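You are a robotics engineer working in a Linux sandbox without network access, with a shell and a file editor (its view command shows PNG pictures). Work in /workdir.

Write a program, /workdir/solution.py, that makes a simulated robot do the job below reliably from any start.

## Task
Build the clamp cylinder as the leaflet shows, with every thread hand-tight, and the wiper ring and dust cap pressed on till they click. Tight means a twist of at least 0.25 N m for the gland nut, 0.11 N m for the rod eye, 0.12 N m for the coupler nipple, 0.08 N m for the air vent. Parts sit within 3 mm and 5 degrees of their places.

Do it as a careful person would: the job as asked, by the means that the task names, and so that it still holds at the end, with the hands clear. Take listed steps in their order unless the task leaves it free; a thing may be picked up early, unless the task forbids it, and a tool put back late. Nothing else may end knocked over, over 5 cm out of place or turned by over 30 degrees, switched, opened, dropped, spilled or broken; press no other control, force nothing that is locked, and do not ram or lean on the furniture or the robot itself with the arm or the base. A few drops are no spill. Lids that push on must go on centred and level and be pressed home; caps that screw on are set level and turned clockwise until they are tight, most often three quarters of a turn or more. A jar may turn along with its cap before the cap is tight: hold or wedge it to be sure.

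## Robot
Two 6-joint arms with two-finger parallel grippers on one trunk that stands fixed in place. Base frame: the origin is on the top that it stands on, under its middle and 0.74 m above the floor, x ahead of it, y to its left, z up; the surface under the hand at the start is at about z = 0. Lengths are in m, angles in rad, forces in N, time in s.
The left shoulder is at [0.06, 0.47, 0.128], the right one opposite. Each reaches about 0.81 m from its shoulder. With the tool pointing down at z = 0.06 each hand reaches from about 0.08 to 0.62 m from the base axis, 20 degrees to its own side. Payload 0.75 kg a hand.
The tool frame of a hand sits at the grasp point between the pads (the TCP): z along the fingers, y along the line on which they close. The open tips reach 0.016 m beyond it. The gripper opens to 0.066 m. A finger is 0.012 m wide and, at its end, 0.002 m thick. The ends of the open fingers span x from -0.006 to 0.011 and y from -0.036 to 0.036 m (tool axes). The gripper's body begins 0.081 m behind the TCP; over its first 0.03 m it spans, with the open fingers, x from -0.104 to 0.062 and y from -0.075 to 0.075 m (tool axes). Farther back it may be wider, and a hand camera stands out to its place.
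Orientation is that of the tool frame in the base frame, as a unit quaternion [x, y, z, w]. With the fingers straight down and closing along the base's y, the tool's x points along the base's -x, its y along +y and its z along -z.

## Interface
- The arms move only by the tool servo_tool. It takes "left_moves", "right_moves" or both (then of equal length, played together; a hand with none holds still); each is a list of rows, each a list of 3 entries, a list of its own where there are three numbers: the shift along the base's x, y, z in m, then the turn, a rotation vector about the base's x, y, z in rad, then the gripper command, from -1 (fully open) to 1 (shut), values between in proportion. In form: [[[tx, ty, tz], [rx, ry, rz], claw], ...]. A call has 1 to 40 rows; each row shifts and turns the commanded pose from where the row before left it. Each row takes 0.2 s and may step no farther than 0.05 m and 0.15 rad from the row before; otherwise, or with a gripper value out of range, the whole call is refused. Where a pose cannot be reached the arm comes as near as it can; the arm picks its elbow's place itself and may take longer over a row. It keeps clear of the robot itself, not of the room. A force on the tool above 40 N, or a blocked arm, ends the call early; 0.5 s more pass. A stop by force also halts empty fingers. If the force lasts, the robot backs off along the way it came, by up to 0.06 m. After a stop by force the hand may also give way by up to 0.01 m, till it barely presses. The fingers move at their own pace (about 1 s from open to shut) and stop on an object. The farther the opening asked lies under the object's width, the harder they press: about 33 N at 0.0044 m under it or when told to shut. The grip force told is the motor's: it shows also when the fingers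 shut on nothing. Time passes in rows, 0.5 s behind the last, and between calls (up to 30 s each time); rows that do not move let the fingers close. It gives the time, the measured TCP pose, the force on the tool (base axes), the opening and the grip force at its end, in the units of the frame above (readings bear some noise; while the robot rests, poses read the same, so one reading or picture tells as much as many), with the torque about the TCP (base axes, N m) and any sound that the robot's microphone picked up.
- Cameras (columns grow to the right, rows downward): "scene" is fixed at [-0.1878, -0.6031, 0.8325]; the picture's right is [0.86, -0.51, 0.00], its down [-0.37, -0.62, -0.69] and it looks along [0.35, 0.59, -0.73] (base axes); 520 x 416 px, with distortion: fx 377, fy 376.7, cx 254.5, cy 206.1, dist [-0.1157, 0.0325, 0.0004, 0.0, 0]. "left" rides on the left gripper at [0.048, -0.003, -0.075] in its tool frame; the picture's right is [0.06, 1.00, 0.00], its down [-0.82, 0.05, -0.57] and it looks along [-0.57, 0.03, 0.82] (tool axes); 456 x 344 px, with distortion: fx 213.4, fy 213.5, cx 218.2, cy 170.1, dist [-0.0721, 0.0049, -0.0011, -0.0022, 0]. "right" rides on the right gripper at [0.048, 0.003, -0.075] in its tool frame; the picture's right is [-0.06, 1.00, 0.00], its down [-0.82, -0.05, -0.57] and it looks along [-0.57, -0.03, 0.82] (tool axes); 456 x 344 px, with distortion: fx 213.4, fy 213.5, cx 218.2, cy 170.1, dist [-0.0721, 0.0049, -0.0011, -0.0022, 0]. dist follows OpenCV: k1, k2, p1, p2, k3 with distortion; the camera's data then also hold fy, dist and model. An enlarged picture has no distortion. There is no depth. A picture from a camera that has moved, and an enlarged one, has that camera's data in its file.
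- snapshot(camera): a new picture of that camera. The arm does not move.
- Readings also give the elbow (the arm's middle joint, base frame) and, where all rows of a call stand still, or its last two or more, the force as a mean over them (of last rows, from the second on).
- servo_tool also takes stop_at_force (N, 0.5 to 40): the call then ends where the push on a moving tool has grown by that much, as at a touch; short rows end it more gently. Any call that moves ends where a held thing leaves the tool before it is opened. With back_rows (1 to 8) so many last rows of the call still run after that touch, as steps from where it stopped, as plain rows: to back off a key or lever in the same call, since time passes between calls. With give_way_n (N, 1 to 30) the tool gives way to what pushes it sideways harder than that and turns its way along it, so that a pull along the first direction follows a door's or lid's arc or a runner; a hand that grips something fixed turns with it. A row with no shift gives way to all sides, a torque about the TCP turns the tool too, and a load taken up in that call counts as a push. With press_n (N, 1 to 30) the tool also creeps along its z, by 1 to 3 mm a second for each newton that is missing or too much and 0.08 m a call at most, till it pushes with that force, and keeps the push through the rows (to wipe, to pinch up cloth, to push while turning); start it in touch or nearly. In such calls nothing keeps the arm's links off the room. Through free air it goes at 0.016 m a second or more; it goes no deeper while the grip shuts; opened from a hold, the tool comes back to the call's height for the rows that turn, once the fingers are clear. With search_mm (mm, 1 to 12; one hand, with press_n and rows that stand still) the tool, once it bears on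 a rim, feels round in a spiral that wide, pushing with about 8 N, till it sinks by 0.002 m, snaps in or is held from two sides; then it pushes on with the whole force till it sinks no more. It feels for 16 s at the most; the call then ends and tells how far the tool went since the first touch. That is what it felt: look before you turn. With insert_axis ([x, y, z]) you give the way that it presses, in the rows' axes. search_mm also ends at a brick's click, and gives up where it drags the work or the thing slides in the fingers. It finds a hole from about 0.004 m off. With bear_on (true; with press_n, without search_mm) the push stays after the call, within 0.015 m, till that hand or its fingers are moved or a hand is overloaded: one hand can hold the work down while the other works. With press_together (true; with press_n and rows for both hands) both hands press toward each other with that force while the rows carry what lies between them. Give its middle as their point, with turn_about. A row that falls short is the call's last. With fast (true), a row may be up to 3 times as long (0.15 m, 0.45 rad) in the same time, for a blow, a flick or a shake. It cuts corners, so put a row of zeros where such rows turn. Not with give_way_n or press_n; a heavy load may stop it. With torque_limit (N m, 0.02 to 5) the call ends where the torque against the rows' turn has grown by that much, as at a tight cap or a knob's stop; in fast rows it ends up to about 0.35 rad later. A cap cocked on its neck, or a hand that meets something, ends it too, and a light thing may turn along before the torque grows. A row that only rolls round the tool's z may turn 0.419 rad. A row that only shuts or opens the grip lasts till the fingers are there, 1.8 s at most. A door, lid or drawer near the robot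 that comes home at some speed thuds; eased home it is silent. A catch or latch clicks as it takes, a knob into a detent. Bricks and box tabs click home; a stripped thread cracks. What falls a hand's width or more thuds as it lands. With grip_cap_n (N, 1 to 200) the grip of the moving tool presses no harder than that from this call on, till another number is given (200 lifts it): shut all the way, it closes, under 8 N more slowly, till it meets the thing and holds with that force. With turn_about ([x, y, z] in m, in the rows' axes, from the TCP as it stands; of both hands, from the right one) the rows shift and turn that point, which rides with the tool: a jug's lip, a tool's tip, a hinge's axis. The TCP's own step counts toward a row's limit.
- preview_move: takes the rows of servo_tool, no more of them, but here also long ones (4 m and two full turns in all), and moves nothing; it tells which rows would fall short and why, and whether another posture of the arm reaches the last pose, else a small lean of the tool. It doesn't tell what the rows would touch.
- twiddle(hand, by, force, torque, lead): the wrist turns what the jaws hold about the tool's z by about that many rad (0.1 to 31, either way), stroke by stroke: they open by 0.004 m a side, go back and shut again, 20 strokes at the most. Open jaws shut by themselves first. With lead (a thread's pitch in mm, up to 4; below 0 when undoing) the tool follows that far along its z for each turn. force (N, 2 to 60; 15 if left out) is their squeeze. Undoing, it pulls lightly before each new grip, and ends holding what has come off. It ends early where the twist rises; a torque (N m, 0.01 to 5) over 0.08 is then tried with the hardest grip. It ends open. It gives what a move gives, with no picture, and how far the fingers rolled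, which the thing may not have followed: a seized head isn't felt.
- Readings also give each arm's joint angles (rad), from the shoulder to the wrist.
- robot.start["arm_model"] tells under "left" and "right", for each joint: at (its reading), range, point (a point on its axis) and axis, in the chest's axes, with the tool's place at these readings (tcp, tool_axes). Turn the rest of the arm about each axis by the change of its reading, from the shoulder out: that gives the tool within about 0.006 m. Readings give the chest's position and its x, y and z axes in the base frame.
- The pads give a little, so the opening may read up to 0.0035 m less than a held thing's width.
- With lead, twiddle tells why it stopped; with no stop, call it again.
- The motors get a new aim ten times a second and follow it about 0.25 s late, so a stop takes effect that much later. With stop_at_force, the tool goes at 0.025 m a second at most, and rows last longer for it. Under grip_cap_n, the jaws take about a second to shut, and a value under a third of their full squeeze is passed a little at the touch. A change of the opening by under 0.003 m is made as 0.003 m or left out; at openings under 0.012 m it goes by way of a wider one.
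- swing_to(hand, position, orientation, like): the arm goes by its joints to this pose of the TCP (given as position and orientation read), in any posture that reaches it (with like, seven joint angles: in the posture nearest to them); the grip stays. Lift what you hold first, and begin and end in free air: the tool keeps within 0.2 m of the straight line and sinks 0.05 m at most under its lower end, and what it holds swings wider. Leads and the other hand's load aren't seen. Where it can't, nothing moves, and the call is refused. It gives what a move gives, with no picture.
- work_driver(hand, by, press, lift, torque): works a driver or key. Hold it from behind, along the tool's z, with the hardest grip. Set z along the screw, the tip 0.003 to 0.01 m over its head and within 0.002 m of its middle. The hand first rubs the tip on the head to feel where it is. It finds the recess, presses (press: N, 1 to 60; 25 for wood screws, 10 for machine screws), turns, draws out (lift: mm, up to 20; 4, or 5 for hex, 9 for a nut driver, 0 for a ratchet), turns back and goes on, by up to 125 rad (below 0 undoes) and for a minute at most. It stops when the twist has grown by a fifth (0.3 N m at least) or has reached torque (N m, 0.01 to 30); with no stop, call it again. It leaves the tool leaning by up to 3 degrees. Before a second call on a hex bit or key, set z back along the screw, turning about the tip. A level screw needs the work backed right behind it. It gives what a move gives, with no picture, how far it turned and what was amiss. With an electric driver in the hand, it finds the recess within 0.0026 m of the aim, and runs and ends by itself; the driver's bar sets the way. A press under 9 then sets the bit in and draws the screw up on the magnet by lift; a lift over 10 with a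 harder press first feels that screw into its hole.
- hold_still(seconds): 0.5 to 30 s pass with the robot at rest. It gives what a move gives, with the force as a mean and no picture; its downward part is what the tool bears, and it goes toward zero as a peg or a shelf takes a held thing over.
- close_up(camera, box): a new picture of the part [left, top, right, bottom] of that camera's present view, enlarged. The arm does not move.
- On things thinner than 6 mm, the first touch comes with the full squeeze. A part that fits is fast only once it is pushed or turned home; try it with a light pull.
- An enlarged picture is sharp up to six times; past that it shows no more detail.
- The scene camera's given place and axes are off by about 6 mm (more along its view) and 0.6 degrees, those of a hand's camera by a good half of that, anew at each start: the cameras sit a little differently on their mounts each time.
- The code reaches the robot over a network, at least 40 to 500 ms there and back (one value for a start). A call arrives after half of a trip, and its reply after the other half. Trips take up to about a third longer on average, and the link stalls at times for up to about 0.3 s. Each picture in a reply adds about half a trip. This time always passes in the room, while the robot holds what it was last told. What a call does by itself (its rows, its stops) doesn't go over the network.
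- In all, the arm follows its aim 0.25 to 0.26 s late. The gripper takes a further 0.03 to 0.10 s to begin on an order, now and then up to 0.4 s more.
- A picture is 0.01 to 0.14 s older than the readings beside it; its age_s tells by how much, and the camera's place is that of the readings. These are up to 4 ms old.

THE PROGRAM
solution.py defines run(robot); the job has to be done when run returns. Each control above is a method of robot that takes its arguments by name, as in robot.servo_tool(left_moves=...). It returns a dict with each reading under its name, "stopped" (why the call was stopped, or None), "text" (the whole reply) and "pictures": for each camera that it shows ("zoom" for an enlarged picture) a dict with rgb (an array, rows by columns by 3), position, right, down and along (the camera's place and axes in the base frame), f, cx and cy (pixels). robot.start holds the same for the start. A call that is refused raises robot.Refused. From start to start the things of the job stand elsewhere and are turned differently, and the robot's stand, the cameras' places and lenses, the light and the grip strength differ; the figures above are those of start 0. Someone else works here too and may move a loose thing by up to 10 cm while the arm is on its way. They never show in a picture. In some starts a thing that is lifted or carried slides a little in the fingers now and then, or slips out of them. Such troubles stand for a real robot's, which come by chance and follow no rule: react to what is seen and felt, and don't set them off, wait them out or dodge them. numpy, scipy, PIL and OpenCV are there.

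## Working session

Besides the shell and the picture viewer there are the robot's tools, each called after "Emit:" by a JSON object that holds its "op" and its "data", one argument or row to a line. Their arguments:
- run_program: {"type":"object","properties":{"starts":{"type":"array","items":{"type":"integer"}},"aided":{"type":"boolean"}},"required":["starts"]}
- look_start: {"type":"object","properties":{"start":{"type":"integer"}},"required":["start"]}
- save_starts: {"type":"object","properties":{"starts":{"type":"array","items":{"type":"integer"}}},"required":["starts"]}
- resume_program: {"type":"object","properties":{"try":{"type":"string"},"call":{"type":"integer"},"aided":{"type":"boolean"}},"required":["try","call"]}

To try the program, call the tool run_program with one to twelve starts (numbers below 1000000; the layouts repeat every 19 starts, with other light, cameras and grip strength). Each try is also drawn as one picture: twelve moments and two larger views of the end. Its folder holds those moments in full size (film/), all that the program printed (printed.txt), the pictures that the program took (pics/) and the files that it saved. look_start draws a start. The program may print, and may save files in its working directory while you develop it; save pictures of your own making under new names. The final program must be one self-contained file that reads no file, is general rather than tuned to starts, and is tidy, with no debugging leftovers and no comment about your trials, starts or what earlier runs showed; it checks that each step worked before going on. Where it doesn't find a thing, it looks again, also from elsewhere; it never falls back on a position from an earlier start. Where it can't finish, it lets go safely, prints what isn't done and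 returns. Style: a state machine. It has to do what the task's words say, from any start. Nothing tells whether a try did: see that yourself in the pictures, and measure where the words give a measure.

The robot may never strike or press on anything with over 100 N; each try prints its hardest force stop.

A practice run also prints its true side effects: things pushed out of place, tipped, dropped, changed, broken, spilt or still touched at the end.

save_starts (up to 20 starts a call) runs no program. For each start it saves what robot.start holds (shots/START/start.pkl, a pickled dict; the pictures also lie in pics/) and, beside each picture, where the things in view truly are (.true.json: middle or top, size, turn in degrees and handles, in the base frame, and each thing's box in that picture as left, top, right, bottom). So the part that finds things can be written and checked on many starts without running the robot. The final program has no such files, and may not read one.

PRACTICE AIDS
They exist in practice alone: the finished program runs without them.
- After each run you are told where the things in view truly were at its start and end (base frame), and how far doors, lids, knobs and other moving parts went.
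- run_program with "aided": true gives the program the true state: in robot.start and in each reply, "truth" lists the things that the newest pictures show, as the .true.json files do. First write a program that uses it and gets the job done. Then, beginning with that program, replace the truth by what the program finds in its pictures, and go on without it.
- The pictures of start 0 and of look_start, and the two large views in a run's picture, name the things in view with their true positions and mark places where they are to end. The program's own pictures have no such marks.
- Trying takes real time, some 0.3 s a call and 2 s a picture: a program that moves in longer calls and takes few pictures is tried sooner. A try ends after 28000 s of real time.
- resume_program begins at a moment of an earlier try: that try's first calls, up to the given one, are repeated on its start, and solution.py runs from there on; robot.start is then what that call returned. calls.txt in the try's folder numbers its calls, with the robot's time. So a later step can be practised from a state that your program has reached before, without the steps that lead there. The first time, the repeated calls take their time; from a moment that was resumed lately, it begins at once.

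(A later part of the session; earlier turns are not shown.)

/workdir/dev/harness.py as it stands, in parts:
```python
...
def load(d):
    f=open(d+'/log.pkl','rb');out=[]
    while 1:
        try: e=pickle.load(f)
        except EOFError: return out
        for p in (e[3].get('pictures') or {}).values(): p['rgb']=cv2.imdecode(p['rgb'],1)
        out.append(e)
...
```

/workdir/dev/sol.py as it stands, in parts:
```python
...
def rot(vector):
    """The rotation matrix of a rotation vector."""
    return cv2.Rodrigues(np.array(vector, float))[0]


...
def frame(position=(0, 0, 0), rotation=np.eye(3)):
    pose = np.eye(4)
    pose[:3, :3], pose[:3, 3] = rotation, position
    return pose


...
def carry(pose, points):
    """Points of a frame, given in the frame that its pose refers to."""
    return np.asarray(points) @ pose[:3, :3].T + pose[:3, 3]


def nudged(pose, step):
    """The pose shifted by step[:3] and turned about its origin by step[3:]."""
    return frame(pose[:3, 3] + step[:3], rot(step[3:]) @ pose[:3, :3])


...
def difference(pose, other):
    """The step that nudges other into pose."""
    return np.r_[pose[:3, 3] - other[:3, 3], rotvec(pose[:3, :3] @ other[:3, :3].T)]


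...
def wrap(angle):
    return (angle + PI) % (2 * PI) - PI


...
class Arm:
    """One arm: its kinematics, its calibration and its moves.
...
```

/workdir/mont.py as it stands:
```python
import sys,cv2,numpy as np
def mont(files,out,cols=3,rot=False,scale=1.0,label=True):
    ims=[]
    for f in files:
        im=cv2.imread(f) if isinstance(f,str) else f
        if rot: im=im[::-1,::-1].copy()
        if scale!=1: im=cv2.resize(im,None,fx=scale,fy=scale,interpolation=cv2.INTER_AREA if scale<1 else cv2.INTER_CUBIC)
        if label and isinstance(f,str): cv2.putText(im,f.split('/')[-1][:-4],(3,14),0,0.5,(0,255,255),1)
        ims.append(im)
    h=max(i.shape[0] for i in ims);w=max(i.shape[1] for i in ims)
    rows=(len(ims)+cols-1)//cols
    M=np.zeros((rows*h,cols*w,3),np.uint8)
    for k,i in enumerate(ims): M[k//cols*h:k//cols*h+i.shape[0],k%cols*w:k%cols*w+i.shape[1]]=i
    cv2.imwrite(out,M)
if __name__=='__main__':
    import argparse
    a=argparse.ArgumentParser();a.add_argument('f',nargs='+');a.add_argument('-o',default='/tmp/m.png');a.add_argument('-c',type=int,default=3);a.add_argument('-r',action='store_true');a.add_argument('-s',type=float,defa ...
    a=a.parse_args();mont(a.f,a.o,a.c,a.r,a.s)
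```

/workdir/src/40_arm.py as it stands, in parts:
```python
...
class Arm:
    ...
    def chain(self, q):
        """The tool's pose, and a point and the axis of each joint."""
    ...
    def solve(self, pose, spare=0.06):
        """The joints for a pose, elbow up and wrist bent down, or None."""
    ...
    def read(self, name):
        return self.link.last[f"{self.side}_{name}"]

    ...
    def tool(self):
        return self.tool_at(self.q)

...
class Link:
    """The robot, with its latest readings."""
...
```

Emit:
{"op": "resume_program", "data": {
  "try": "024_start10",
  "call": 241
}}

```text
start 10: the program crashed; ended at 610 s after 9 calls; force stops 0; side effects: none; picture: runs/027_start10/film.png
truly, at the start (base frame, m): cylinder body middle [0.217, 0.006, 0.056], turned -89.0 degrees; piston rod middle [0.222, 0.146, 0.08], turned 176.0 degrees; stop tube middle [0.087, 0.164, 0.015], turned 129.0 degrees; return spring middle [0.172, 0.371, 0.027], turned 107.0 degrees; guide bush middle [0.299, -0.049, 0.011], turned 89.0 degrees; rod seal middle [0.121, -0.048, 0.004], turned 141.0 degrees; coupler nipple middle [0.096, -0.103, 0.011], turned 107.0 degrees; air vent middle [0.273, -0.387, 0.009], turned 112.0 degrees; dust cap middle [0.317, -0.176, 0.011], turned -98.0 degrees; gland nut middle [0.13, -0.338, 0.02], turned 80.0 degrees; wiper ring middle [0.226, -0.198, 0.006], turned 82.0 degrees; rod eye middle [0.233, -0.125, 0.011], turned -57.0 degrees; leaflet middle [0.453, 0.107, 0.133], turned -95.0 degrees; fitting holder middle [0.1, -0.225, 0.01], turned -90.0 degrees
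truly, at the end (base frame, m): cylinder body middle [0.217, 0.006, 0.056], turned -89.0 degrees; piston rod middle [0.217, 0.017, 0.104], turned 160.0 degrees; coupler nipple middle [0.096, -0.103, 0.011], turned 107.0 degrees; air vent middle [0.273, -0.387, 0.009], turned 112.0 degrees; dust cap middle [0.317, -0.176, 0.011], turned -98.0 degrees; gland nut middle [0.217, 0.017, 0.128], turned 166.0 degrees; wiper ring middle [0.226, -0.198, 0.006], turned 82.0 degrees; rod eye middle [0.233, -0.125, 0.011], turned -57.0 degrees; leaflet middle [0.453, 0.107, 0.133], turned -95.0 degrees; fitting holder middle [0.1, -0.225, 0.01], turned -90.0 degrees
ight_grip_force: 23.2
right_joint angles: [1.225, 0.585, 0.0, 1.115, 0.073, 1.45, 3.058]
right_elbow: [0.133, -0.2671, 0.3448]
chest position: [-0.0, 0.0003, 0.1279]
chest axes: [[1.0, 0.0, 0.0], [0.0, 1.0, 0.0], [0.0, 0.0, 1.0]]
fingers rolled: 0.052
strokes: 3
stopped: the arm has no room for the strokes
time: 555.2
left_position: [0.3204, 0.4628, 0.3155]
left_orientation: [0.013, 0.999, -0.014, 0.033]
left_ft_force: [-0.5, 0.8, -1.2]
left_ft_torque: [-0.04, -0.06, 0.03]
left_finger_gap: 0.0437
left_grip_force: 0.1
left_joint angles: [0.007, -0.328, 0.0, 1.618, 0.028, 1.789, -0.014]
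left_elbow: [0.0189, 0.4699, 0.4311]
right_position: [0.2196, 0.0171, 0.1101]
right_orientation: [0.795, 0.605, -0.033, -0.031]
right_ft_force: [0.0, -2.1, 0.5]
right_ft_torque: [0.04, -0.04, 0.09]
right_finger_gap: 0.0538
right_grip_force: 22.2
right_joint angles: [1.22, 0.6, 0.0, 1.08, 0.087, 1.484, 3.051]
right_elbow: [0.1349, -0.2649, 0.3422]
chest position: [-0.0, 0.0003, 0.1279]
chest axes: [[1.0, 0.0, 0.0], [0.0, 1.0, 0.0], [0.0, 0.0, 1.0]]
fingers rolled: 0.052
strokes: 3
stopped: the arm has no room for the strokes
time: 608.1
left_position: [0.3204, 0.4628, 0.3155]
left_orientation: [0.013, 0.999, -0.014, 0.033]
left_ft_force: [0.0, 0.9, -1.1]
left_ft_torque: [0.01, -0.04, 0.01]
left_finger_gap: 0.0437
left_grip_force: 0.1
left_joint angles: [0.007, -0.328, 0.0, 1.618, 0.028, 1.789, -0.014]
left_elbow: [0.0189, 0.4699, 0.4311]
right_position: [0.2201, 0.0191, 0.1136]
right_orientation: [0.797, 0.601, -0.034, -0.038]
right_ft_force: [1.2, 5.0, 5.0]
right_ft_torque: [-0.06, 0.01, 0.13]
right_finger_gap: 0.0546
right_grip_force: 23.1
right_joint angles: [1.215, 0.602, 0.0, 1.066, 0.103, 1.491, 3.053]
right_elbow: [0.136, -0.265, 0.3421]
chest position: [-0.0, 0.0003, 0.1279]
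chest axes: [[1.0, 0.0, 0.0], [0.0, 1.0, 0.0], [0.0, 0.0, 1.0]]
fingers rolled: 0.471
strokes: 3
stopped: the arm has no room for the strokes
Traceback (most recent call last):
  File "solution.py", line 10, in run
    R.set_gap(OPEN);R.line(raised(R.tool,.07));w.measure(R,b);look(w,R,t,'c',30)
                    ~~~~~~^^^^^^^^^^^^^^^^^^^^
  File "/workdir/dev/sol.py", line 510, in line
    raise Trouble(f"out of the {self.side} arm's reach")
sol.Trouble: out of the right arm's reach
```

```bash
cd /workdir/runs/027_start10; cut -c1-460 dbg.txt; head -30 printed.txt | cut -c1-200;python3 /workdir/mont.py v_*.png -c 3 -s 0.7 -o /tmp/a.png
```

```text
   242 t451 twidd r 0 {'by': 6.3, 'force': 25, 'torque': 0.35, 'lead': 2} [218.3  12.8 115.3] F 1 3 2 Tz 0.09 roll 3.058 gap 65.9 0  fingers rolled: 4.433 strokes: 5 {'fingers rolled': 4.433, 'strokes': 5}
     gland nut in body frame [-2.8  0.7 93.1] axis [  5.9 -23.7]
   244 t503 twidd r 0 {'by': 6.3, 'force': 25, 'torque': 0.35, 'lead': 2} [219.4  15.9 107.5] F -0 -0 2 Tz 0.09 roll 3.058 gap 53.0 23 the arm has no room for the strokes fingers rolled: 0.052 strokes: 3 {'fingers rolled': 0.052, 'strokes': 3}
     gland nut in body frame [-5.7  1.5 85.1] axis [ 18.3 -17.5]
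   246 t555 twidd r 0 {'by': 6.3, 'force': 25, 'torque': 0.35, 'lead': 2} [219.6  17.1 110.1] F 0 -2 0 Tz 0.09 roll 3.051 gap 53.8 22 the arm has no room for the strokes fingers rolled: 0.052 strokes: 3 {'fingers rolled': 0.052, 'strokes': 3}
     gland nut in body frame [-6.6  1.3 87.5] axis [36.1 -8. ]
   248 t608 twidd r 0 {'by': 6.3, 'force': 25, 'torque': 0.35, 'lead': 2} [220.1  19.1 113.6] F 1 5 5 Tz 0.13 roll 3.053 gap 54.6 23 the arm has no room for the strokes fingers rolled: 0.471 strokes: 3 {'fingers rolled': 0.471, 'strokes': 3}
     gland nut in body frame [-8.7  1.5 90.9] axis [ 49.2 -18.5]
   250 t610 servo r 1  [220.4  18.7 112.5] F 1 2 2 Tz 0.07 roll 3.058 gap 65.5 0   
time: 450.9
left_position: [0.3204, 0.4628, 0.3155]
left_orientation: [0.013, 0.999, -0.014, 0.033]
left_ft_force: [-1.1, -0.4, -1.0]
left_mean force: [-0.89, 0.08, -0.78]
left_ft_torque: [-0.02, -0.06, 0.01]
left_finger_gap: 0.0437
left_grip_force: 0.1
left_joint angles: [0.007, -0.33, 0.0, 1.618, 0.028, 1.789, -0.014]
left_elbow: [0.0189, 0.4699, 0.4311]
right_position: [0.2183, 0.0128, 0.1153]
right_orientation: [0.794, 0.607, -0.017, -0.027]
right_ft_force: [0.6, 3.4, 1.6]
right_mean force: [0.82, 3.05, 1.3]
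right_ft_torque: [-0.04, 0.01, 0.09]
right_finger_gap: 0.0659
right_grip_force: 0.1
right_joint angles: [1.229, 0.56, 0.0, 1.131, 0.063, 1.449, 3.058]
right_elbow: [0.13, -0.2721, 0.351]
chest position: [-0.0, 0.0003, 0.1279]
chest axes: [[1.0, 0.0, 0.0], [0.0, 1.0, 0.0], [0.0, 0.0, 1.0]]
fingers rolled: 4.433
strokes: 5
time: 503.1
left_position: [0.3204, 0.4628, 0.3155]
left_orientation: [0.013, 0.999, -0.014, 0.033]
left_ft_force: [-0.4, 0.2, -0.9]
left_ft_torque: [-0.01, -0.06, -0.04]
left_finger_gap: 0.0437
left_grip_force: 0.1
```

View /tmp/a.png

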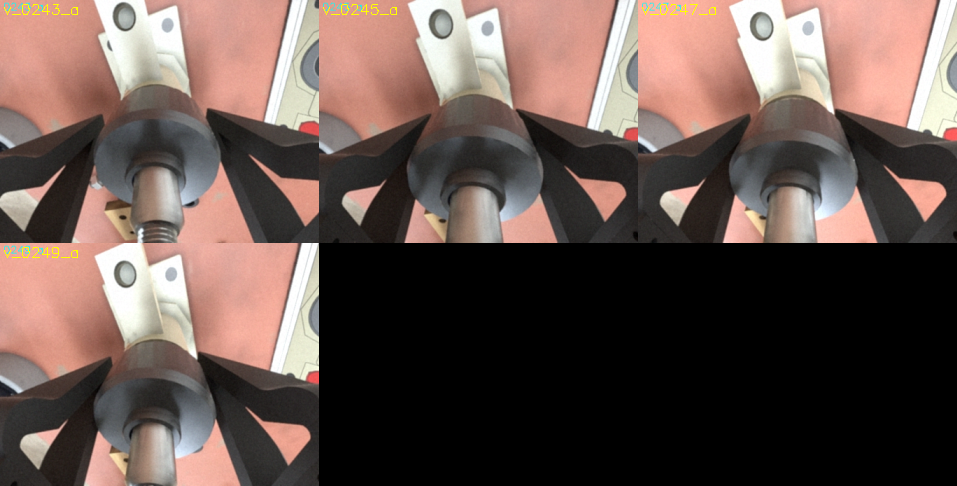

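```bash
cd /workdir; cat dev/t7.py; cat dev/fake.py dev/replay.py; cat runs/015_start10/calls.txt | head -8
```

```text
from lab import *
L=[]
for d in sys.argv[3:]: N=load('../runs/'+d)[(1 if L else 0):];L=[e for e in L if e[0]<N[0][0]]+N
lk=Link(types.SimpleNamespace(start=L[0][3]));a=Arm(lk,sys.argv[1]);C=a.tool;qp=a.q;cp=qp
lo,hi=map(int,sys.argv[2].split('-'))
f=lambda x,k=1e3:' '.join(f'{v*k:6.1f}' for v in x)
for n,name,arg,r in L[1:]:
    lk.last.update(r)
    if name=='servo_tool' and a.side+'_moves' in arg:
        for m in arg[a.side+'_moves']: C=nudged(C,np.r_[m[0],m[1]])
        qc=a.solve(C,-1);q=a.q;tool,pts,ax=a.chain(q);J=np.c_[np.cross(ax,tool[:3,3]-pts),ax]
        tau=-J@np.r_[a.read('ft_force'),a.read('ft_torque')]
        if lo<=n<=hi: print(n,'dc',f((qc-cp)[:5]),'|dq',f((q-qp)[:5]),'|e',f((qc-q)[:5]),'F',a.read('ft_force'),(r['stopped'] or '')[:20])
        qp=q;cp=qc
import pickle,types,numpy as np,json
np.set_printoptions(precision=4,suppress=True,linewidth=200)
def start(s): return pickle.load(open(f'/workdir/shots/{s}/start.pkl','rb'))
def fake(s): return types.SimpleNamespace(start=start(s))
def truth(s):
    T={}
    for c in ['scene','left','right']:
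        for t in json.load(open(f'/workdir/shots/{s%19}/pics/000_{c}.true.json'))['things']: T[t['name']]=t
    return T
"""offline: run inspect on logged wide pictures; zooms faked by upsampling"""
from lab import *
class Rep:
    def __init__(s,L): s.start=L[0][3]
    def snapshot(s,camera): return s.cur
    def close_up(s,camera,box):
        p=s.cur['pictures'][camera];v=View(p,s.w.arms[camera=='right']);k=456/(box[2]-box[0]);s.nz+=1
        M=np.array([[k,0,-k*box[0]],[0,k,-k*box[1]]],float)
        return dict(s.cur,pictures={'zoom':dict({k:p[k] for k in('position','right','down','along')},rgb=cv2.warpAffine(v.rgb,M,(456,344),flags=cv2.INTER_CUBIC),f=v.f*k,cx=(v.middle[0]-box[0])*k,cy=(v.middle[1]-box[1])*k)})
for d in sorted(glob.glob('../runs/01[12]_*'))[:int(sys.argv[1])]:
    L=load(d);r=Rep(L);w=r.w=World(r);r.nz=0;V=[];t=time.time()
    for n,name,a,e in L:
        w.link.last.update(e)
        if name=='snapshot': r.cur=e;V.append(w.inspect(w.arms[a['camera']=='right']))
    m=w.locate_leaflet(V);T=views(d)[2]
    print(d,r.nz,len(w.sightings),round(time.time()-t),'leaflet',round(m,2),(difference(w.leaflet,T['leaflet'])[[0,1,5]]*1e3).round())
    print('  ',' '.join(f"{n.split()[-1][:4]}{'-' if t.pose is None else np.round((t.middle-carry(T[n],t.centre))[:2]*1e3)}" for n,t in w.things.items()))
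1 4.3 s servo_tool
2 8.4 s servo_tool
3 11.4 s servo_tool
4 11.6 s snapshot
5 12.0 s close_up
6 13.1 s close_up
7 14.0 s close_up
8 15.1 s close_up
```

```bash
cd /workdir/dev; cat > t10.py <<'EOF'
from lab import *
L=[]
for d in sys.argv[2:]: N=load('../runs/'+d)[(1 if L else 0):];L=[e for e in L if e[0]<N[0][0]]+N
lk=Link(types.SimpleNamespace(start=L[0][3]));a=Arm(lk,sys.argv[1]);C=a.tool
E=[];Tq=[];Q=[];NN=[]
for n,name,arg,r in L[1:]:
    lk.last.update(r)
    if name=='servo_tool' and a.side+'_moves' in arg:
        if r['stopped'] or 'press_n' in arg: print('end at',n,r['stopped'],list(arg));break
        for m in arg[a.side+'_moves']: C=nudged(C,np.r_[m[0],m[1]])
        qc=a.solve(C,-1);q=a.q;tool,pts,ax=a.chain(q);J=np.c_[np.cross(ax,tool[:3,3]-pts),ax]
        tau=-J@np.r_[a.read('ft_force'),a.read('ft_torque')]
        E.append(wrap(qc-q));Tq.append(tau);Q.append(q);NN.append(n)
E,Tq,Q=map(np.array,(E,Tq,Q))
for n,e,t,q in zip(NN,E,Tq,Q): print(n,' '.join(f'{v*1e3:6.1f}' for v in e),'|',' '.join(f'{v:6.2f}' for v in t),'|',q.round(2))
for j in range(6):
    A=np.c_[Tq[:,j],np.ones(len(E))];c,*_=np.linalg.lstsq(A,E[:,j],rcond=None);print(j,c*1e3,'res',(A@c-E[:,j]).std()*1e3,'sd',E[:,j].std()*1e3)
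EOF
python3 t10.py right 015_start10 016_start10 017_start10 024_start10 | tail -50; python3 t10.py left 015_start10 016_start10 017_start10 | tail -8
```

```text
end at 187 None ['right_moves', 'press_n']
2    4.9  -10.1   26.0  -15.9  -15.4    4.6 |  -0.21  -0.01   1.48  -0.22   0.90  -0.01 | [-0.01 -0.32  1.61  0.01  1.86 -0.01]
46   12.2    5.3    6.7    2.8   -8.7   -0.7 |  -0.18  -0.20  -1.44   0.18  -0.66   0.08 | [ 0.59 -0.1   1.45  0.28  2.02  0.96]
51   12.6  -20.7   32.6  -21.2  -23.1   -6.5 |  -0.14  -0.82  -2.22  -0.05  -1.85  -0.02 | [ 1.31  0.41  0.73  0.01  2.01 -0.  ]
53   26.0  -28.0   43.6  -23.8  -30.5   13.3 |  -0.04   0.04   1.35   0.16   0.77  -0.07 | [ 1.48 -0.11  1.44 -0.27  2.02 -0.97]
55    9.2  -13.0   27.1  -20.2  -43.1    5.0 |  -0.10  -0.42  -1.87  -0.05  -1.21  -0.09 | [ 1.31  0.04  1.25  0.    1.86 -1.04]
57   13.5  -45.8   83.4  -13.6  -72.7   20.7 |   0.83  -0.84  -1.96  -0.07  -1.51  -0.01 | [ 1.46  0.4   0.78 -0.37  2.   -1.57]
59    6.5  -72.5   84.4  -10.3  -77.5   10.5 |  -0.29  -1.26  -0.56  -0.10   0.22   0.05 | [ 1.31  0.39  0.75 -0.    2.   -1.57]
61    4.8  -49.5   64.7  -14.6  -60.6   18.5 |  -0.47   0.07   1.81   0.01   1.24  -0.05 | [ 0.96 -0.07  1.41 -0.31  1.67 -1.99]
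63  -20.6  -12.3   28.7   19.9  -10.8  -14.3 |   0.19   0.06   1.25  -0.10   0.69   0.08 | [ 0.52 -0.39  1.63  0.35  1.82  1.81]
64  -11.8  -11.0   32.8   22.9  -21.7  -32.7 |   0.56   0.28   1.40  -0.05   0.65  -0.10 | [ 0.54 -0.31  1.65  0.35  1.73  1.93]
66   -0.6  -15.6   26.0   22.7  -41.0   -6.2 |  -0.12  -0.01  -1.64   0.06  -1.42   0.05 | [1.21 0.12 1.2  0.19 1.54 2.53]
68    8.4  -22.1   32.2  -18.7  -13.1   -0.9 |  -0.17   0.06   1.33  -0.27   0.81  -0.06 | [-0.04 -0.3   1.6   0.06  1.9   0.02]
150   12.1  -17.5   29.5   -5.2  -58.9   -0.4 |  -0.26  -0.26  -1.72  -0.12  -1.25  -0.05 | [ 1.03  0.5   1.35  0.07  1.34 -2.07]
151    9.3  -15.5   40.5   -6.2  -64.3    7.0 |   0.00   0.60   0.59   0.01   0.16   0.06 | [ 1.04  0.5   1.38  0.05  1.28 -2.06]
153    6.6  -48.2   36.8   -4.7  -56.3   -2.8 |  -0.09  -1.55  -0.89   0.01   0.09  -0.06 | [ 1.04  0.46  1.2   0.05  1.51 -2.05]
154    2.7  -53.3   56.2    5.6  -65.7   -5.0 |   0.53  -0.77  -0.27   0.11   0.23  -0.09 | [ 1.1   0.12  1.18 -0.13  1.58 -2.55]
157    4.6  -38.3   67.7  -22.6  -55.6    5.9 |  -0.03  -0.97  -2.15   0.01  -1.74   0.09 | [ 1.04  0.42  0.67  0.01  2.09 -1.03]
160   10.8   -6.8   10.7  -16.5  -14.0    9.0 |   0.27  -0.78  -1.31   0.17  -1.22   0.08 | [1.11 0.94 0.55 0.03 1.7  0.12]
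161    1.9  -24.8   -4.6  -12.8   -3.0    1.8 |   0.15   1.20   2.90  -0.02   2.77  -0.07 | [1.11 0.93 0.63 0.05 1.61 0.12]
163    0.7   -1.2  -31.6  -10.4   10.4    5.6 |   0.04   0.70   2.10  -0.01   1.91  -0.07 | [1.11 0.91 0.75 0.05 1.5  0.11]
164    4.1   20.1  -44.7  -15.5    9.7   12.7 |   0.10  -1.26  -2.64   0.10  -2.25   0.03 | [1.1  0.91 0.74 0.06 1.5  0.11]
165   12.7   10.7  -31.5  -18.8   11.3   13.4 |   0.27  -0.61  -1.84   0.12  -1.70   0.04 | [1.1  0.94 0.74 0.05 1.48 0.11]
166    9.7   -7.3  -30.7  -14.6    7.7    7.1 |   0.29  -0.42   0.04   0.07   0.29   0.01 | [1.11 0.94 0.74 0.05 1.49 0.12]
167    0.4  -13.9  -28.0  -15.9   10.6    6.2 |  -0.13  -1.32  -0.23  -0.02   0.53  -0.07 | [1.11 0.94 0.74 0.05 1.48 0.11]
168   -1.2  -15.7  -17.6  -14.9    1.8    5.8 |  -0.40  -0.84  -0.76  -0.16  -0.35   0.05 | [1.11 0.94 0.73 0.05 1.49 0.12]
169   -3.0  -19.3   -1.3   -9.5   -1.6   -2.2 |  -0.23   1.30   2.54  -0.16   2.10  -0.10 | [1.11 0.94 0.73 0.05 1.48 0.12]
170    0.9  -21.1  -11.9  -17.1    3.5    0.6 |  -0.08   0.67   2.55  -0.10   2.41  -0.06 | [1.1  0.94 0.75 0.06 1.48 0.11]
171   11.5  -15.1  -34.1  -17.8    8.9    7.0 |   0.17  -1.59  -0.64   0.04   0.22  -0.04 | [1.1  0.93 0.75 0.05 1.48 0.11]
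172   13.4   -0.1  -28.6  -17.9    4.8    9.7 |   0.41  -1.71  -2.03   0.22  -1.28  -0.03 | [1.1  0.93 0.74 0.05 1.49 0.11]
173   10.3    4.2  -36.7  -13.9   16.9    8.5 |   0.53   1.24   2.17   0.12   1.65   0.07 | [1.11 0.93 0.76 0.05 1.47 0.11]
174   10.4    4.7  -40.6  -15.8    9.2    8.5 |  -0.13  -0.91  -2.25   0.05  -1.91   0.05 | [1.11 0.93 0.77 0.05 1.48 0.11]
175   10.2   -7.0  -31.2  -15.6    7.8    6.8 |   0.41  -2.71  -2.32   0.19  -1.11   0.04 | [1.11 0.93 0.61 0.05 1.61 0.11]
177    5.9  -26.6  -15.6  -17.6   13.1   -7.8 |  -0.09  -0.32   2.24  -0.01   2.93  -0.09 | [ 1.24  0.65  0.63  0.05  1.87 -0.02]
178    0.4  -19.5  -23.1  -21.9   16.7   -7.2 |   0.46  -0.22   2.14   0.10   2.54  -0.09 | [ 1.23  0.59  0.73  0.05  1.82 -0.02]
181   11.9   -8.5  -14.3  -25.5   10.3    0.2 |   0.26  -0.34   1.02   0.05   1.31  -0.00 | [ 1.23  0.59  0.75  0.05  1.81 -0.03]
182   12.4   -5.1   -9.8  -21.8    2.5    3.7 |   0.15  -0.69  -0.24   0.03   0.13   0.04 | [ 1.24  0.59  0.75  0.04  1.81 -0.03]
183   11.1   -1.7  -13.8  -17.6   10.4    5.4 |   0.26  -0.41   0.41   0.05   0.68   0.04 | [ 1.24  0.59  0.76  0.04  1.8  -0.02]
184    4.0    2.7  -29.7  -14.3   18.6    3.8 |  -0.03  -1.00  -1.34   0.04  -0.80   0.09 | [ 1.24  0.59  0.76  0.04  1.8  -0.02]
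185    3.8  -20.5  -14.7  -16.5   14.3    4.8 |  -0.19  -0.53   2.41  -0.07   2.73   0.02 | [ 1.24  0.58  0.88  0.04  1.7  -0.02]
186    3.9  -23.4  -11.4  -20.8    7.8    8.2 |   0.52  -0.43   2.14   0.24   2.13   0.04 | [ 1.24  0.55  1.06  0.05  1.55 -0.02]
0 [0.743  6.1086] res 7.571077742580134 sd 7.574243682493124
1 [  1.0504 -16.14  ] res 18.333528862753553 sd 18.353980591754723
2 [-1.3936  5.6594] res 35.76250151576988 sd 35.84378382365507
3 [ -9.9983 -12.0086] res 11.520196719309961 sd 11.579011180501716
4 [  5.9681 -15.0012] res 27.989577716978097 sd 29.341549891964803
5 [44.3814  3.4476] res 8.723280168021628 sd 9.143481197512001
147   -8.5    0.3   -0.5   19.6  -12.5    2.4 |   0.28  -1.31  -2.66   0.07  -1.76   0.05 | [-1.26  0.47  0.94 -0.02  1.7   0.08]
149  -14.5  -12.5   27.6   18.7  -17.9  -19.3 |   0.11   0.03   1.64   0.09   0.92  -0.07 | [-0.01 -0.33  1.61 -0.03  1.79  0.01]
0 [-0.5299 -8.5471] res 8.236451398701107 sd 8.237767293846757
1 [7.057  1.0602] res 23.762471153943252 sd 24.68488553919971
2 [3.3124 7.569 ] res 14.633798514086951 sd 15.622733911569505
3 [ 7.3395 16.9696] res 9.014285835003559 sd 9.055718322878723
4 [  1.5888 -19.9787] res 14.28023344293281 sd 14.411748574199162
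5 [21.6473 -9.3226] res 12.986231758357755 sd 13.033808535423477
```

```bash
cd /workdir/runs/024_start10; sed -n '/ 191 t/,/ 218 t/p' dbg.txt | cut -c1-220; python3 /workdir/mont.py v_019*.png v_020*.png v_0217*.png -c 3 -s 0.8 -o /tmp/a.png
```

```text
   191 t321 servo r 15  [117.4 -53.6  80.3] F 0 -0 2 Tz -0.04 roll -0.649 gap 50.3 0   
   192 t322 servo r 3  [119.7 -53.1  62.8] F -0 1 2 Tz 0.05 roll -0.644 gap 50.3 0   
     at 45.0 miss [-1.  -0.5  0.3  5.4  2.4  4.9]
   zoom 193 rod seal q0.77 e0.81 n201 [118.7 -48.9   3.2] [-0.7 -0.1 -0.8  2.   2.6  0.5]
   194 t324 servo r 4  [120.8 -53.8  31.3] F 1 1 2 Tz 0.02 roll -0.637 gap 50.3 0   
     at 14 miss [-0.  -0.9 -0.2 -1.3  0.5 -1.1]
   195 t326 servo r 2  [121.3 -52.8  22.8] F 1 0 2 Tz 0.02 roll -0.637 gap 50.3 0   
     at 5 miss [ 0.3  0.1  0.3 -1.5  0.4 -1.4]
   196 t326 servo r 1  [121.8 -53.6  17.3] F -1 1 2 Tz 0.0 roll -0.637 gap 50.3 0   
     at 0 miss [ 0.8 -0.5 -0.3 -6.4 -2.2  0.9]
     settled [ 0.8 -0.5 -0.3 -6.4 -2.2  0.9] -> [ 0.8 -0.5 -0.3 -6.4 -2.2  0.9] in 0
   197 t330 servo r 1 {'grip_cap_n': 4} [121.6 -54.3  16.2] F 1 2 7 Tz 0.02 roll -0.637 gap 29.3 4   
   198 t332 servo r 6  [121.4 -54.2  51.7] F 0 1 -4 Tz 0.01 roll -0.637 gap 29.3 4   
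   held rod seal e0.64 n195 [ 0.4  0.3 17.6] axis [   8.8   -5.  -999.9] change [-0.6  0.4  1.  -4.1 -2.6  0.3]
  choose room 30.0 q [ 1.24  0.57  1.03  0.05  1.56 -0.02]
   200 t337 servo r 16  [219.2  20.7 213. ] F 4 11 4 Tz 0.02 roll -0.016 gap 29.3 4   
   201 t338 servo r 2  [218.   13.1 210.5] F 3 11 4 Tz -0.07 roll -0.016 gap 29.3 4   
     at 72 miss [-0.6 -0.1  1.2  3.2  0.5 -5.6]
   held rod seal e0.63 n195 [ 0.3  0.3 17.9] axis [  10.7   -5.1 -999.9] change [-0.1  0.   0.3 -0.1 -1.9 -0.8]
   zoom 203 cylinder body q0.83 e0.70 n256 [214.8   7.   57.1] [-0.   0.   0.5 -2.3 -0.1  1. ]
   204 t340 servo r 1  [218.6  12.9 206.8] F 3 10 4 Tz -0.06 roll -0.017 gap 29.3 4   
   205 t341 servo r 1  [219.4  12.3 199.7] F 0 3 0 Tz -0.05 roll -0.031 gap 29.3 4   
   206 t342 servo r 1  [219.7  11.8 207.9] F -2 -5 -4 Tz 0.08 roll -0.023 gap 29.3 4   
   207 t343 servo r 1  [219.2  12.5 208.3] F 0 -0 0 Tz 0.07 roll -0.021 gap 29.3 4   
   208 t344 servo r 1  [218.6  13.1 200.4] F 2 6 2 Tz -0.07 roll -0.021 gap 29.3 4   
   209 t345 servo r 1  [217.7  12.6 208.6] F -2 -7 -3 Tz 0.04 roll -0.021 gap 29.3 4   
   210 t346 servo r 1  [217.5  13.9 204. ] F 1 3 2 Tz -0.05 roll -0.021 gap 29.3 4   
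   211 t347 servo r 1  [218.1  13.2 205.4] F -3 -8 -2 Tz -0.09 roll -0.024 gap 29.3 4   
     settled [-0.6 -0.   5.9  5.1  0.1 -5.6] -> [-0.5  0.1  0.9 -1.5  2.2  2.3] in 8
   212 t348 servo r 4  [218.6  14.8 179.1] F 4 9 6 Tz 0.04 roll -0.024 gap 29.6 4   
     at 40 miss [ 0.3  1.9  1.7  7.1 -0.4  2.4]
   213 t350 servo r 4  [218.3  10.1 142.4] F -1 -3 0 Tz -0.04 roll -0.023 gap 19.9 6 stopped in row 4 (right hand): the held thing left the tool; the commanded pose is now the measured one  {'stopped in row 4 (right hand
     at 10 miss [  0.3  -2.6  -5.1 -14.2   0.8   1.2]
   214 t352 servo r 5 {'press_n': 5} [218.1  11.9 137.4] F 1 2 5 Tz 0.03 roll -0.023 gap 17.9 3   
     rod seal in body frame [  0.7   0.1 120. ] axis [-2.  -2.3]
   left at [  0.7   0.1 120. ]
   215 t353 servo r 1  [218.3  10.9 136.5] F -1 -3 0 Tz -0.05 roll -0.023 gap 30.0 0   
   216 t356 servo r 10  [218.9  11.1 205.6] F -4 -11 -3 Tz 0.0 roll -0.026 gap 30.0 0   
  choose room 18.5 q [ 1.03 -0.44  2.75  0.05  0.84  0.03]
   218 t362 servo r 16  [ 124.6 -343.6   91.7] F 2 2 1 Tz 0.08 roll 0.042 gap 65.9 0   
```

View /tmp/a.png

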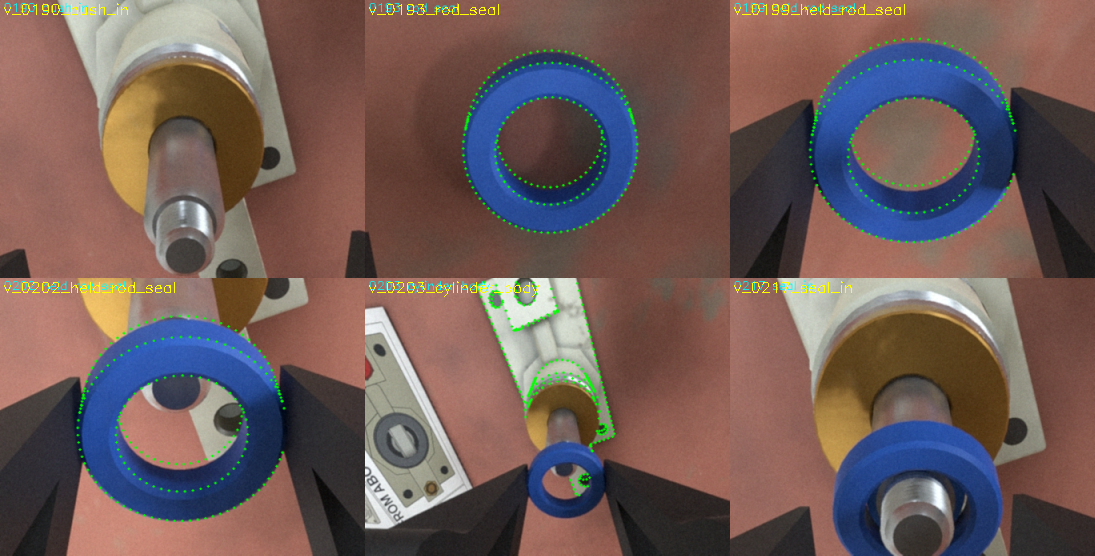

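```bash
cd /workdir/dev; cat > t11.py <<'EOF'
from lab import *
from scipy.optimize import least_squares
import pickle,os
def seq(ds,side):
    L=[]
    for d in ds: N=load('../runs/'+d)[(1 if L else 0):];L=[e for e in L if e[0]<N[0][0]]+N
    lk=Link(types.SimpleNamespace(start=L[0][3]));a=Arm(lk,side);out=[];q0=a.q;C=a.tool;qc=q0;sg=np.zeros(6);dp=np.zeros(3);dR=np.eye(3)
    for n,name,arg,r in L[1:]:
        lk.last.update(r)
        if name not in('servo_tool','snapshot','close_up'): break
        if name=='servo_tool' and side+'_moves' in arg:
            if r['stopped'] or 'press_n' in arg: break
            for m in arg[side+'_moves']:
                dp=dp+m[0];dR=rot(m[1])@dR;C=nudged(C,np.r_[m[0],m[1]]);q=a.solve(C,-1)
                if q is None: return a,q0,out
                sg=np.clip(sg+wrap(q-qc)/.008,-1,1);qc=q
            out.append((n,dp,dR,a.q,sg,a.read('grip_force')>2))
    return a,q0,out
sets=[['015_start10','016_start10','017_start10','024_start10'],['013_start6'],['014_start2']]+[[os.path.basename(d)] for d in sorted(glob.glob('../runs/012_*'))]
D=[(ds[0],s)+seq(ds,s) for ds in sets for s in('left','right')]
def sag(a,q,p):
    tool,pts,ax=a.chain(q);com=carry(tool,p[:3]);lev=lambda x:np.einsum('ij,ij->i',ax,np.cross(x-pts,Z))
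    h,wr,el=lev(com),lev(pts[3]),lev(pts[2])
    return np.array([0,p[3]*h[1]+p[4]*wr[1]+p[5]*el[1],p[6]*h[2]+p[7]*wr[2],p[8]*h[3],p[9]*h[4],0])
def res(p,D,det=False):
    R=[]
    for i,(d,s,a,q0,out) in enumerate(D):
        C0=a.chain(q0+sag(a,q0,p)+p[16+6*i:22+6*i])[0];r=[]
        for n,dp,dR,q,sg,held in out:
            qe=q+sag(a,q,p)+p[10:16]*sg;C=frame(C0[:3,3]+dp,dR@C0[:3,:3]);tool,pts,ax=a.chain(qe);J=np.c_[np.cross(ax,tool[:3,3]-pts),ax].T
            e=difference(C,tool);r.append(np.linalg.solve(J,e) if det==1 else e*[1,1,1,.2,.2,.2])
        R.append(np.array(r))
    return R if det else np.r_[np.vstack(R).ravel(),p[16:]*.1,(p[:3]-[-.02,0,-.12])*.02,p[3:10]*.002]
p=np.r_[-.02,0,-.12,[.01]*7,[.005]*6,np.zeros(6*len(D))]
print('before',np.vstack(res(0*p,D,2)).std(0)*1e3)
s=least_squares(res,p,args=(D,),loss='soft_l1',f_scale=.002,max_nfev=8);p=s.x
print(p[:3],p[3:10],p[10:16]*1e3)
for d,r,r2,o in zip(D,res(p,D,1),res(p,D,2),p[16:].reshape(-1,6)): print(d[0],d[1],len(r),(r.std(0)*1e3).round(1),(r2.std(0)*1e3).round(1),(o*1e3).round(1))
a=D[1][2]
for q in ([1.24,.59,.75,0,1.8,0],[1.24,.59,.75,0,1.8,1.57],[1.24,.59,.75,0,1.8,3.1],[0,-.3,1.6,0,1.8,0]): print(sag(a,np.array(q),p)*1e3)
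EOF
time python3 t11.py
```

```text
Traceback (most recent call last):
  File "/workdir/dev/t11.py", line 20, in <module>
    D=[(ds[0],s)+seq(ds,s) for ds in sets for s in('left','right')]
                 ~~~^^^^^^
  File "/workdir/dev/t11.py", line 6, in seq
    for d in ds: N=load('../runs/'+d)[(1 if L else 0):];L=[e for e in L if e[0]<N[0][0]]+N
                   ~~~~^^^^^^^^^^^^^^
  File "/workdir/dev/harness.py", line 17, in load
    f=open(d+'/log.pkl','rb');out=[]
FileNotFoundError: [Errno 2] No such file or directory: '../runs/014_start2/log.pkl'

real	0m1.416s
user	0m1.351s
sys	0m0.170s
```

```bash
cd /workdir/dev; sed -i "s/,\['014_start2'\]//" t11.py; time python3 t11.py
```

```text
before [2.1939 2.6678 5.2493 4.1537 2.9323 1.6375]
[-0.0107 -0.0007 -0.1141] [ 0.1122 -0.0837  0.0414 -0.037   0.0698  0.1159  0.0759] [4.9685 9.6754 7.5353 2.2609 1.799  5.1877]
015_start10 left 74 [3.3 7.3 4.7 2.1 4.  4.1] [0.9 1.1 2.7 1.2 0.6 0.7] [-1.2  6.4  0.3 -1.2  0.6 -3.8]
015_start10 right 32 [3.3 5.2 9.5 2.6 5.6 4.2] [1.3 1.2 2.2 1.  0.6 0.6] [-1.2  3.1 -0.7  1.1  2.6 -1.2]
013_start6 left 11 [1.5 3.5 4.1 2.6 3.2 2.5] [0.5 0.5 1.  0.5 0.6 0.5] [-0.4  0.6 -0.7 -0.7  2.6 -0.4]
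013_start6 right 12 [2.3 5.6 8.2 2.1 3.8 2.7] [1.2 1.2 0.7 0.5 0.4 0.7] [-1.2  0.5 -0.5  0.4  2.3 -0.3]
012_start1 left 12 [ 2.8  5.2 10.1  1.7  5.   3.3] [0.9 1.  1.1 0.5 0.5 0.7] [-0.8  3.6  3.6 -2.1 -1.9  0.3]
012_start1 right 12 [4.9 4.1 7.  3.3 3.4 4.9] [1.  1.  1.6 0.6 0.7 0.5] [ 0.6  4.9 -1.1 -1.7 -0.4  1.4]
012_start11 left 12 [3.3 3.7 7.7 1.8 3.  3. ] [0.9 0.5 1.1 0.6 0.4 0.5] [-2.1  1.9 -0.8  0.8  1.5 -3.5]
012_start11 right 12 [4.2 2.1 3.8 2.6 3.1 3.3] [1.  0.9 0.9 0.5 0.5 0.9] [-2.1  1.2  0.5 -0.1  1.2  0.7]
012_start12 left 13 [1.8 6.1 9.1 2.5 4.8 2.6] [0.9 1.2 2.  0.8 0.6 0.3] [-1.   2.4 -1.2  1.1  1.3  0.8]
012_start12 right 12 [ 4.2  7.4 13.6  2.2  6.1  4.3] [1.2 1.3 1.1 0.6 0.5 0.7] [ 0.3  7.6 -3.1 -0.7  1.6  1.4]
012_start13 left 12 [2.3 3.7 4.7 2.5 2.8 3.8] [0.7 0.5 1.  0.6 0.6 0.5] [-0.9  4.1 -0.7 -0.2  1.9  1.8]
012_start13 right 12 [2.3 3.1 5.3 1.9 3.7 3.4] [0.5 0.7 0.8 0.3 0.4 0.6] [ 0.9  4.2 -0.4  0.9  2.5  1. ]
012_start17 left 12 [2.7 5.8 3.9 1.7 2.7 3.2] [0.9 1.2 2.2 0.9 0.5 0.7] [ 0.4  2.   4.9 -0.9 -1.   0. ]
012_start17 right 12 [3.3 2.7 4.3 3.2 3.2 3.4] [0.9 0.7 1.2 0.4 0.6 0.5] [ 0.5  3.4  1.2 -0.   0.4  2. ]
012_start5 left 12 [5.  2.5 5.6 2.2 3.8 4.6] [1.4 0.9 1.4 0.5 0.5 0.9] [-0.1  7.  -2.2  0.4  0.3  0.9]
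012_start5 right 13 [2.7 3.1 3.  1.8 2.  5.1] [1.1 0.7 0.7 0.3 0.4 0.5] [-0.3  3.4 -0.4  0.9  1.2 -1. ]
012_start8 left 12 [2.2 7.4 9.7 2.5 5.4 2.7] [0.8 1.  1.1 0.5 0.6 0.7] [ 1.2  2.   0.6 -1.   1.3  2.5]
012_start8 right 12 [ 2.1  5.1 10.   1.7  5.4  4.3] [0.8 0.8 1.3 0.4 0.8 0.6] [-2.5  2.5 -2.4  1.9  4.2 -5.5]
[  0.     -24.6692  -9.1934  -0.0794  -0.814    0.    ]
[  0.     -23.4035  -9.6109  -1.1947   0.0425   0.    ]
[  0.     -22.2915  -9.9776   0.0297   0.7948   0.    ]
[ 0.     -7.6149 -8.9694 -0.0786 -1.073   0.    ]
real	1m2.664s
user	1m3.493s
sys	0m0.119s
```

```bash
cd /workdir/dev; cat > t12.py <<'EOF'
exec(open('t11.py').read().split('def sag')[0])
def sag(a,q,p):
    tool,pts,ax=a.chain(q);lev=lambda x:np.einsum('ij,ij->i',ax,np.cross(x-pts,Z))
    wr,el=lev(pts[3]),lev(pts[2]);h=lev(carry(tool,[0,0,-.11]))
    return np.array([0,p[0]*h[1]+p[1]*el[1],p[2]*h[2],0,0,0])
def res(p,D,det=False):
    R=[]
    for i,(d,s,a,q0,out) in enumerate(D):
        C0=a.chain(q0+sag(a,q0,p)+p[9+6*i:15+6*i])[0];r=[]
        for n,dp,dR,q,sg,held in out:
            qe=q+sag(a,q,p)+p[3:9]*sg*(det!=3);C=frame(C0[:3,3]+dp,dR@C0[:3,:3]);tool,pts,ax=a.chain(qe);J=np.c_[np.cross(ax,tool[:3,3]-pts),ax].T
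            e=difference(C,tool);r.append(np.linalg.solve(J,e) if det in(1,3) else e*[1,1,1,.2,.2,.2])
        R.append(np.array(r))
    return R if det else np.r_[np.vstack(R).ravel(),p[9:]*.1]
D=D[:8]
p=np.r_[[.03]*3,[.005]*6,np.zeros(6*len(D))]
s=least_squares(res,p,args=(D,),loss='soft_l1',f_scale=.002,max_nfev=6);p=s.x
print(p[:3],p[3:9]*1e3,np.vstack(res(p,D,2)).std(0)*1e3)
for d,r in list(zip(D,res(p,D,3)))[:2]:
    qp=d[3];ep=np.zeros(6)
    for (n,dp,dR,q,sg,held),e in zip(d[4],r):
        dq=q-qp;dc=dq+e-ep
        if abs(dq).max()<.2: print(n,'H' if held else ' ',' | '.join(f'{dc[j]*1e3:6.1f} {dq[j]*1e3:6.1f} {e[j]*1e3:5.1f}' for j in(0,1,2,4)))
        qp=q;ep=e
EOF
time python3 t12.py
```

```text
[0.0302 0.0434 0.0321] [ 4.9539 10.1056  7.2525  2.69    1.7007  4.5792] [0.9978 1.0271 2.1246 1.0053 0.6268 0.6585]
70     -1.9   -0.7  -7.4 |    7.0    1.4  18.3 |   40.2   46.8   6.2 |  -59.9  -68.8  -3.9
73     13.0    4.8   6.0 |    8.0    9.5   9.5 |   21.4   15.0  10.6 |  -31.4  -24.1  -3.9
74      0.4    0.2   6.2 |    8.3    6.8  11.0 |   22.2   24.0   8.8 |  -33.1  -34.9  -2.1
75      0.1    1.5   4.9 |    2.8    3.9   9.8 |  -20.7   -5.5  -6.4 |    7.5    6.7  -1.2
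76     -9.4   -0.8  -3.7 |  -17.9    0.8  -8.9 |   21.1    1.9  12.8 |  -10.7   -4.8  -7.1
77     -0.3   -3.2  -0.8 |   -2.8   -3.5  -8.2 |    1.3    6.4   7.6 |   -0.1   -5.6  -1.6
78     10.5    5.0   4.8 |   17.0   -0.6   9.4 |  -23.1   -8.5  -7.0 |   11.4   10.0  -0.2
79    -10.2   -2.2  -3.3 |    0.6    2.3   7.8 |   21.8    1.8  13.0 |  -10.1   -7.6  -2.7
80     -0.2   -0.7  -2.7 |  -16.4   -0.3  -8.3 |    0.9    5.8   8.1 |    9.2    3.0   3.5
81 H   -0.0   -0.3  -2.4 |   -0.0    0.1  -8.4 |   -0.0    0.4   7.7 |   -0.0    4.2  -0.7
82 H    0.0    0.1  -2.5 |   -0.0    0.1  -8.5 |   -0.0   -0.2   7.9 |    0.0    0.8  -1.5
83 H    0.0   -0.1  -2.3 |  -40.6  -28.2 -20.9 | -106.7  -86.8 -12.0 |  129.4  127.6   0.3
86 H   -5.1   -6.7  -2.4 |  -39.3   -6.8 -21.8 |   77.7   52.4   7.5 |  -34.4  -25.7  -1.0
89 H    9.8    1.3   6.0 |  -17.0  -10.4 -28.5 |   24.7   14.6  17.6 |  -14.3   -3.8 -11.6
91 H    0.2    2.0   4.3 |  -21.3  -27.0 -22.8 |   84.6   94.2   8.1 |  -70.6  -81.8  -0.4
92 H   -9.6   -0.5  -4.8 |    6.3   -3.2 -13.3 |  132.7  131.8   9.0 | -115.4 -118.4   2.6
93 H   -1.2    0.1  -6.1 |    0.9    1.3 -13.7 |   89.1   87.7  10.3 |  -92.7  -88.1  -2.0
94 H   -1.2   -0.0  -7.3 |    9.7    1.0  -5.0 |   45.6   44.4  11.6 |  -58.9  -54.0  -7.0
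95     -0.0   -3.4  -3.9 |    0.0   -0.4  -4.6 |   -0.1    0.3  11.2 |    0.0   -1.5  -5.4
99     12.2    0.4   6.6 |   48.0   44.0  10.3 |   25.6   34.2   7.6 |  -65.4  -73.8   2.4
101      5.9    9.2   3.4 |   53.5   55.0   8.8 |   29.1   34.3   2.3 |  -78.7  -74.9  -1.4
102    -10.7   -3.3  -4.1 |   25.0   21.8  12.0 |   10.7    7.2   5.9 |  -46.2  -50.2   2.7
103      0.2   -6.8   3.0 |   21.8   26.3   7.5 |   12.8    7.3  11.4 |  -24.0  -21.0  -0.4
104     11.7    5.2   9.5 |   -0.1   -1.3   8.7 |   -0.1    5.5   5.8 |   10.0    5.2   4.4
105      0.2    6.3   3.4 |  -19.0   -1.2  -9.1 |   -0.3   -0.0   5.5 |  -14.2   -9.3  -0.5
106 H    0.0   -0.5   3.9 |   -0.0    0.1  -9.2 |    0.0   -0.4   5.9 |   -0.0    1.7  -2.2
107 H    0.0    0.0   3.9 |    0.0    0.0  -9.2 |    0.0    0.0   5.9 |    0.0    0.0  -2.2
108 H    0.1    1.0   3.0 |  -83.2  -87.2  -5.2 |  -74.8  -59.2  -9.7 |  145.7  143.5   0.0
111 H  -17.5  -14.2  -7.6 |  -28.1  -17.1  -8.6 |   58.8   61.0   4.6 |  -32.4  -33.5   1.8
114 H   -0.1   -0.9  -6.8 |  -13.1  -10.6 -11.0 |   14.9   10.5   9.0 |  -13.1   -9.1  -2.1
116 H   14.3    4.9   2.5 |  -18.0  -21.8  -7.1 |  110.2  111.7   7.5 |  -94.2  -96.8   0.6
117 H    1.6    2.1   2.0 |   24.3   -2.6  19.8 |  193.1  197.6   3.0 | -195.4 -197.5   2.7
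118      0.0    0.3   1.7 |    0.1    0.1  19.8 |   -0.2    5.1  -2.3 |    0.1   -4.9   7.7
122     13.7   17.6  -0.5 |   53.4   49.9  -0.4 |   56.4   57.9   9.3 |  -96.8  -97.8   1.9
124      0.7    3.6  -3.4 |   64.3   59.9   4.0 |   57.6   60.3   6.6 | -119.1 -115.6  -1.7
125     -9.8   -5.8  -7.4 |   41.2   45.3  -0.0 |   24.0   20.3  10.3 |  -66.9  -64.1  -4.5
126     10.0    3.7  -1.1 |   22.2   16.0   6.2 |   20.9   20.8  10.3 |  -46.5  -42.2  -8.8
127 H    0.0    0.2  -1.3 |    0.1    2.8   3.5 |   -0.0    0.4   9.9 |   -0.0   -3.3  -5.5
128 H    0.0    0.0  -1.3 |    0.0    0.0   3.5 |    0.0    0.0   9.9 |    0.0    0.0  -5.5
132 H   10.0    7.0   4.6 |  -53.9  -59.8 -11.3 |   39.3   51.0   7.5 |  -13.0  -17.1  -0.2
133 H  -12.5   -2.2  -5.7 |   -8.9  -13.9  -6.3 |   43.0   52.5  -2.0 |  -35.0  -41.5   6.4
136 H   -0.0   -0.4  -5.3 |   21.2    0.1  14.8 |    3.5    5.2  -3.6 |   -1.4   -3.5   8.4
137 H   -0.0    0.1  -5.4 |    5.1    8.8  11.1 |  -20.3  -17.0  -7.0 |    0.3    8.8  -0.0
138 H    0.0    0.0  -5.5 |    0.0    0.3  10.7 |   23.5    7.2   9.2 |   -0.5    0.0  -0.5
139 H   -0.0   -0.5  -4.9 |    0.2    3.6   7.3 |   -0.1   -0.5   9.6 |   -2.0   -1.3  -1.3
140 H    0.0   -0.0  -4.9 |  -19.0   -0.6 -11.2 |   -2.8    1.7   5.1 |    1.1   -1.9   1.8
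141 H    0.0   -0.0  -4.8 |   -4.0   -6.2  -9.0 |   -0.7    0.4   3.9 |    0.3   -4.0   6.1
142 H    0.1   -0.3  -4.5 |   -0.2   -0.3  -8.9 |    4.2    0.4   7.7 |   -0.1    5.6   0.5
145 H    0.8   -0.4  -2.7 |   23.5    1.2   8.4 |  120.6  122.6  11.2 | -132.4 -137.1  -0.8
146     -0.0   -0.1  -2.6 |    0.0    0.3   8.0 |    0.0   -0.6  11.9 |   -0.0    1.3  -2.1
64     21.1   12.4  -1.0 |   72.2   71.1  -5.6 |   32.1   25.7   8.3 |  -95.9  -86.6  -4.4
151      7.8   10.7   6.2 |    2.2    2.1  10.3 |   41.5   28.2  13.0 |  -66.7  -60.9  -8.9
161     -9.4   -0.4  -4.3 |  -27.6  -12.2 -20.3 |   64.3   84.3  22.5 |  -75.1  -88.5 -11.3
163     -4.1   -2.8  -5.6 |    1.2  -21.2   2.1 |   91.7  116.9  -2.6 |  -93.4 -106.1   1.4
164     -1.1   -4.6  -2.1 |   20.9    1.1  21.9 |  -22.0  -12.5 -12.1 |   -9.7   -7.0  -1.3
165      9.7    1.1   6.6 |   21.6   32.2  11.3 |   22.6    6.9   3.6 |  -16.5  -16.8  -1.0
166      2.3    5.3   3.5 |  -16.6    0.0  -5.4 |   -3.3   -1.5   1.8 |    5.2    7.5  -3.4
167     -9.5   -0.1  -5.8 |   -7.3   -1.1 -11.6 |    1.5   -0.4   3.6 |   -5.9   -9.4   0.1
168     -2.8   -1.3  -7.4 |   -6.1   -4.5 -13.2 |    1.2   -8.7  13.6 |    6.0   14.6  -8.6
169     -1.7    0.1  -9.2 |   -3.1    0.6 -16.8 |   13.1   -3.5  30.2 |  -12.3   -8.9 -12.0
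170     -1.8   -5.6  -5.4 |   -3.2   -1.5 -18.5 |   14.9   26.3  18.9 |   -1.3   -7.0  -6.4
171     10.3   -0.4   5.3 |    0.2   -5.9 -12.4 |  -23.9   -1.5  -3.5 |    7.4    2.1  -1.1
172      4.2    2.2   7.3 |   14.4   -0.1   2.1 |   -7.5  -14.2   3.2 |    2.2    6.9  -5.8
173      2.0    5.2   4.1 |    3.2   -0.6   5.9 |   16.8   24.3  -4.4 |   -5.5  -17.4   6.1
174 H    0.0   -0.1   4.2 |   -0.0   -0.5   6.4 |   -0.0    3.9  -8.3 |   -0.0    7.7  -1.7
175 H   -0.1    0.1   4.0 |   -8.1    0.9  -2.6 | -148.0 -152.6  -3.6 |  136.3  135.4  -0.8
real	0m14.912s
user	0m15.256s
sys	0m0.147s
```

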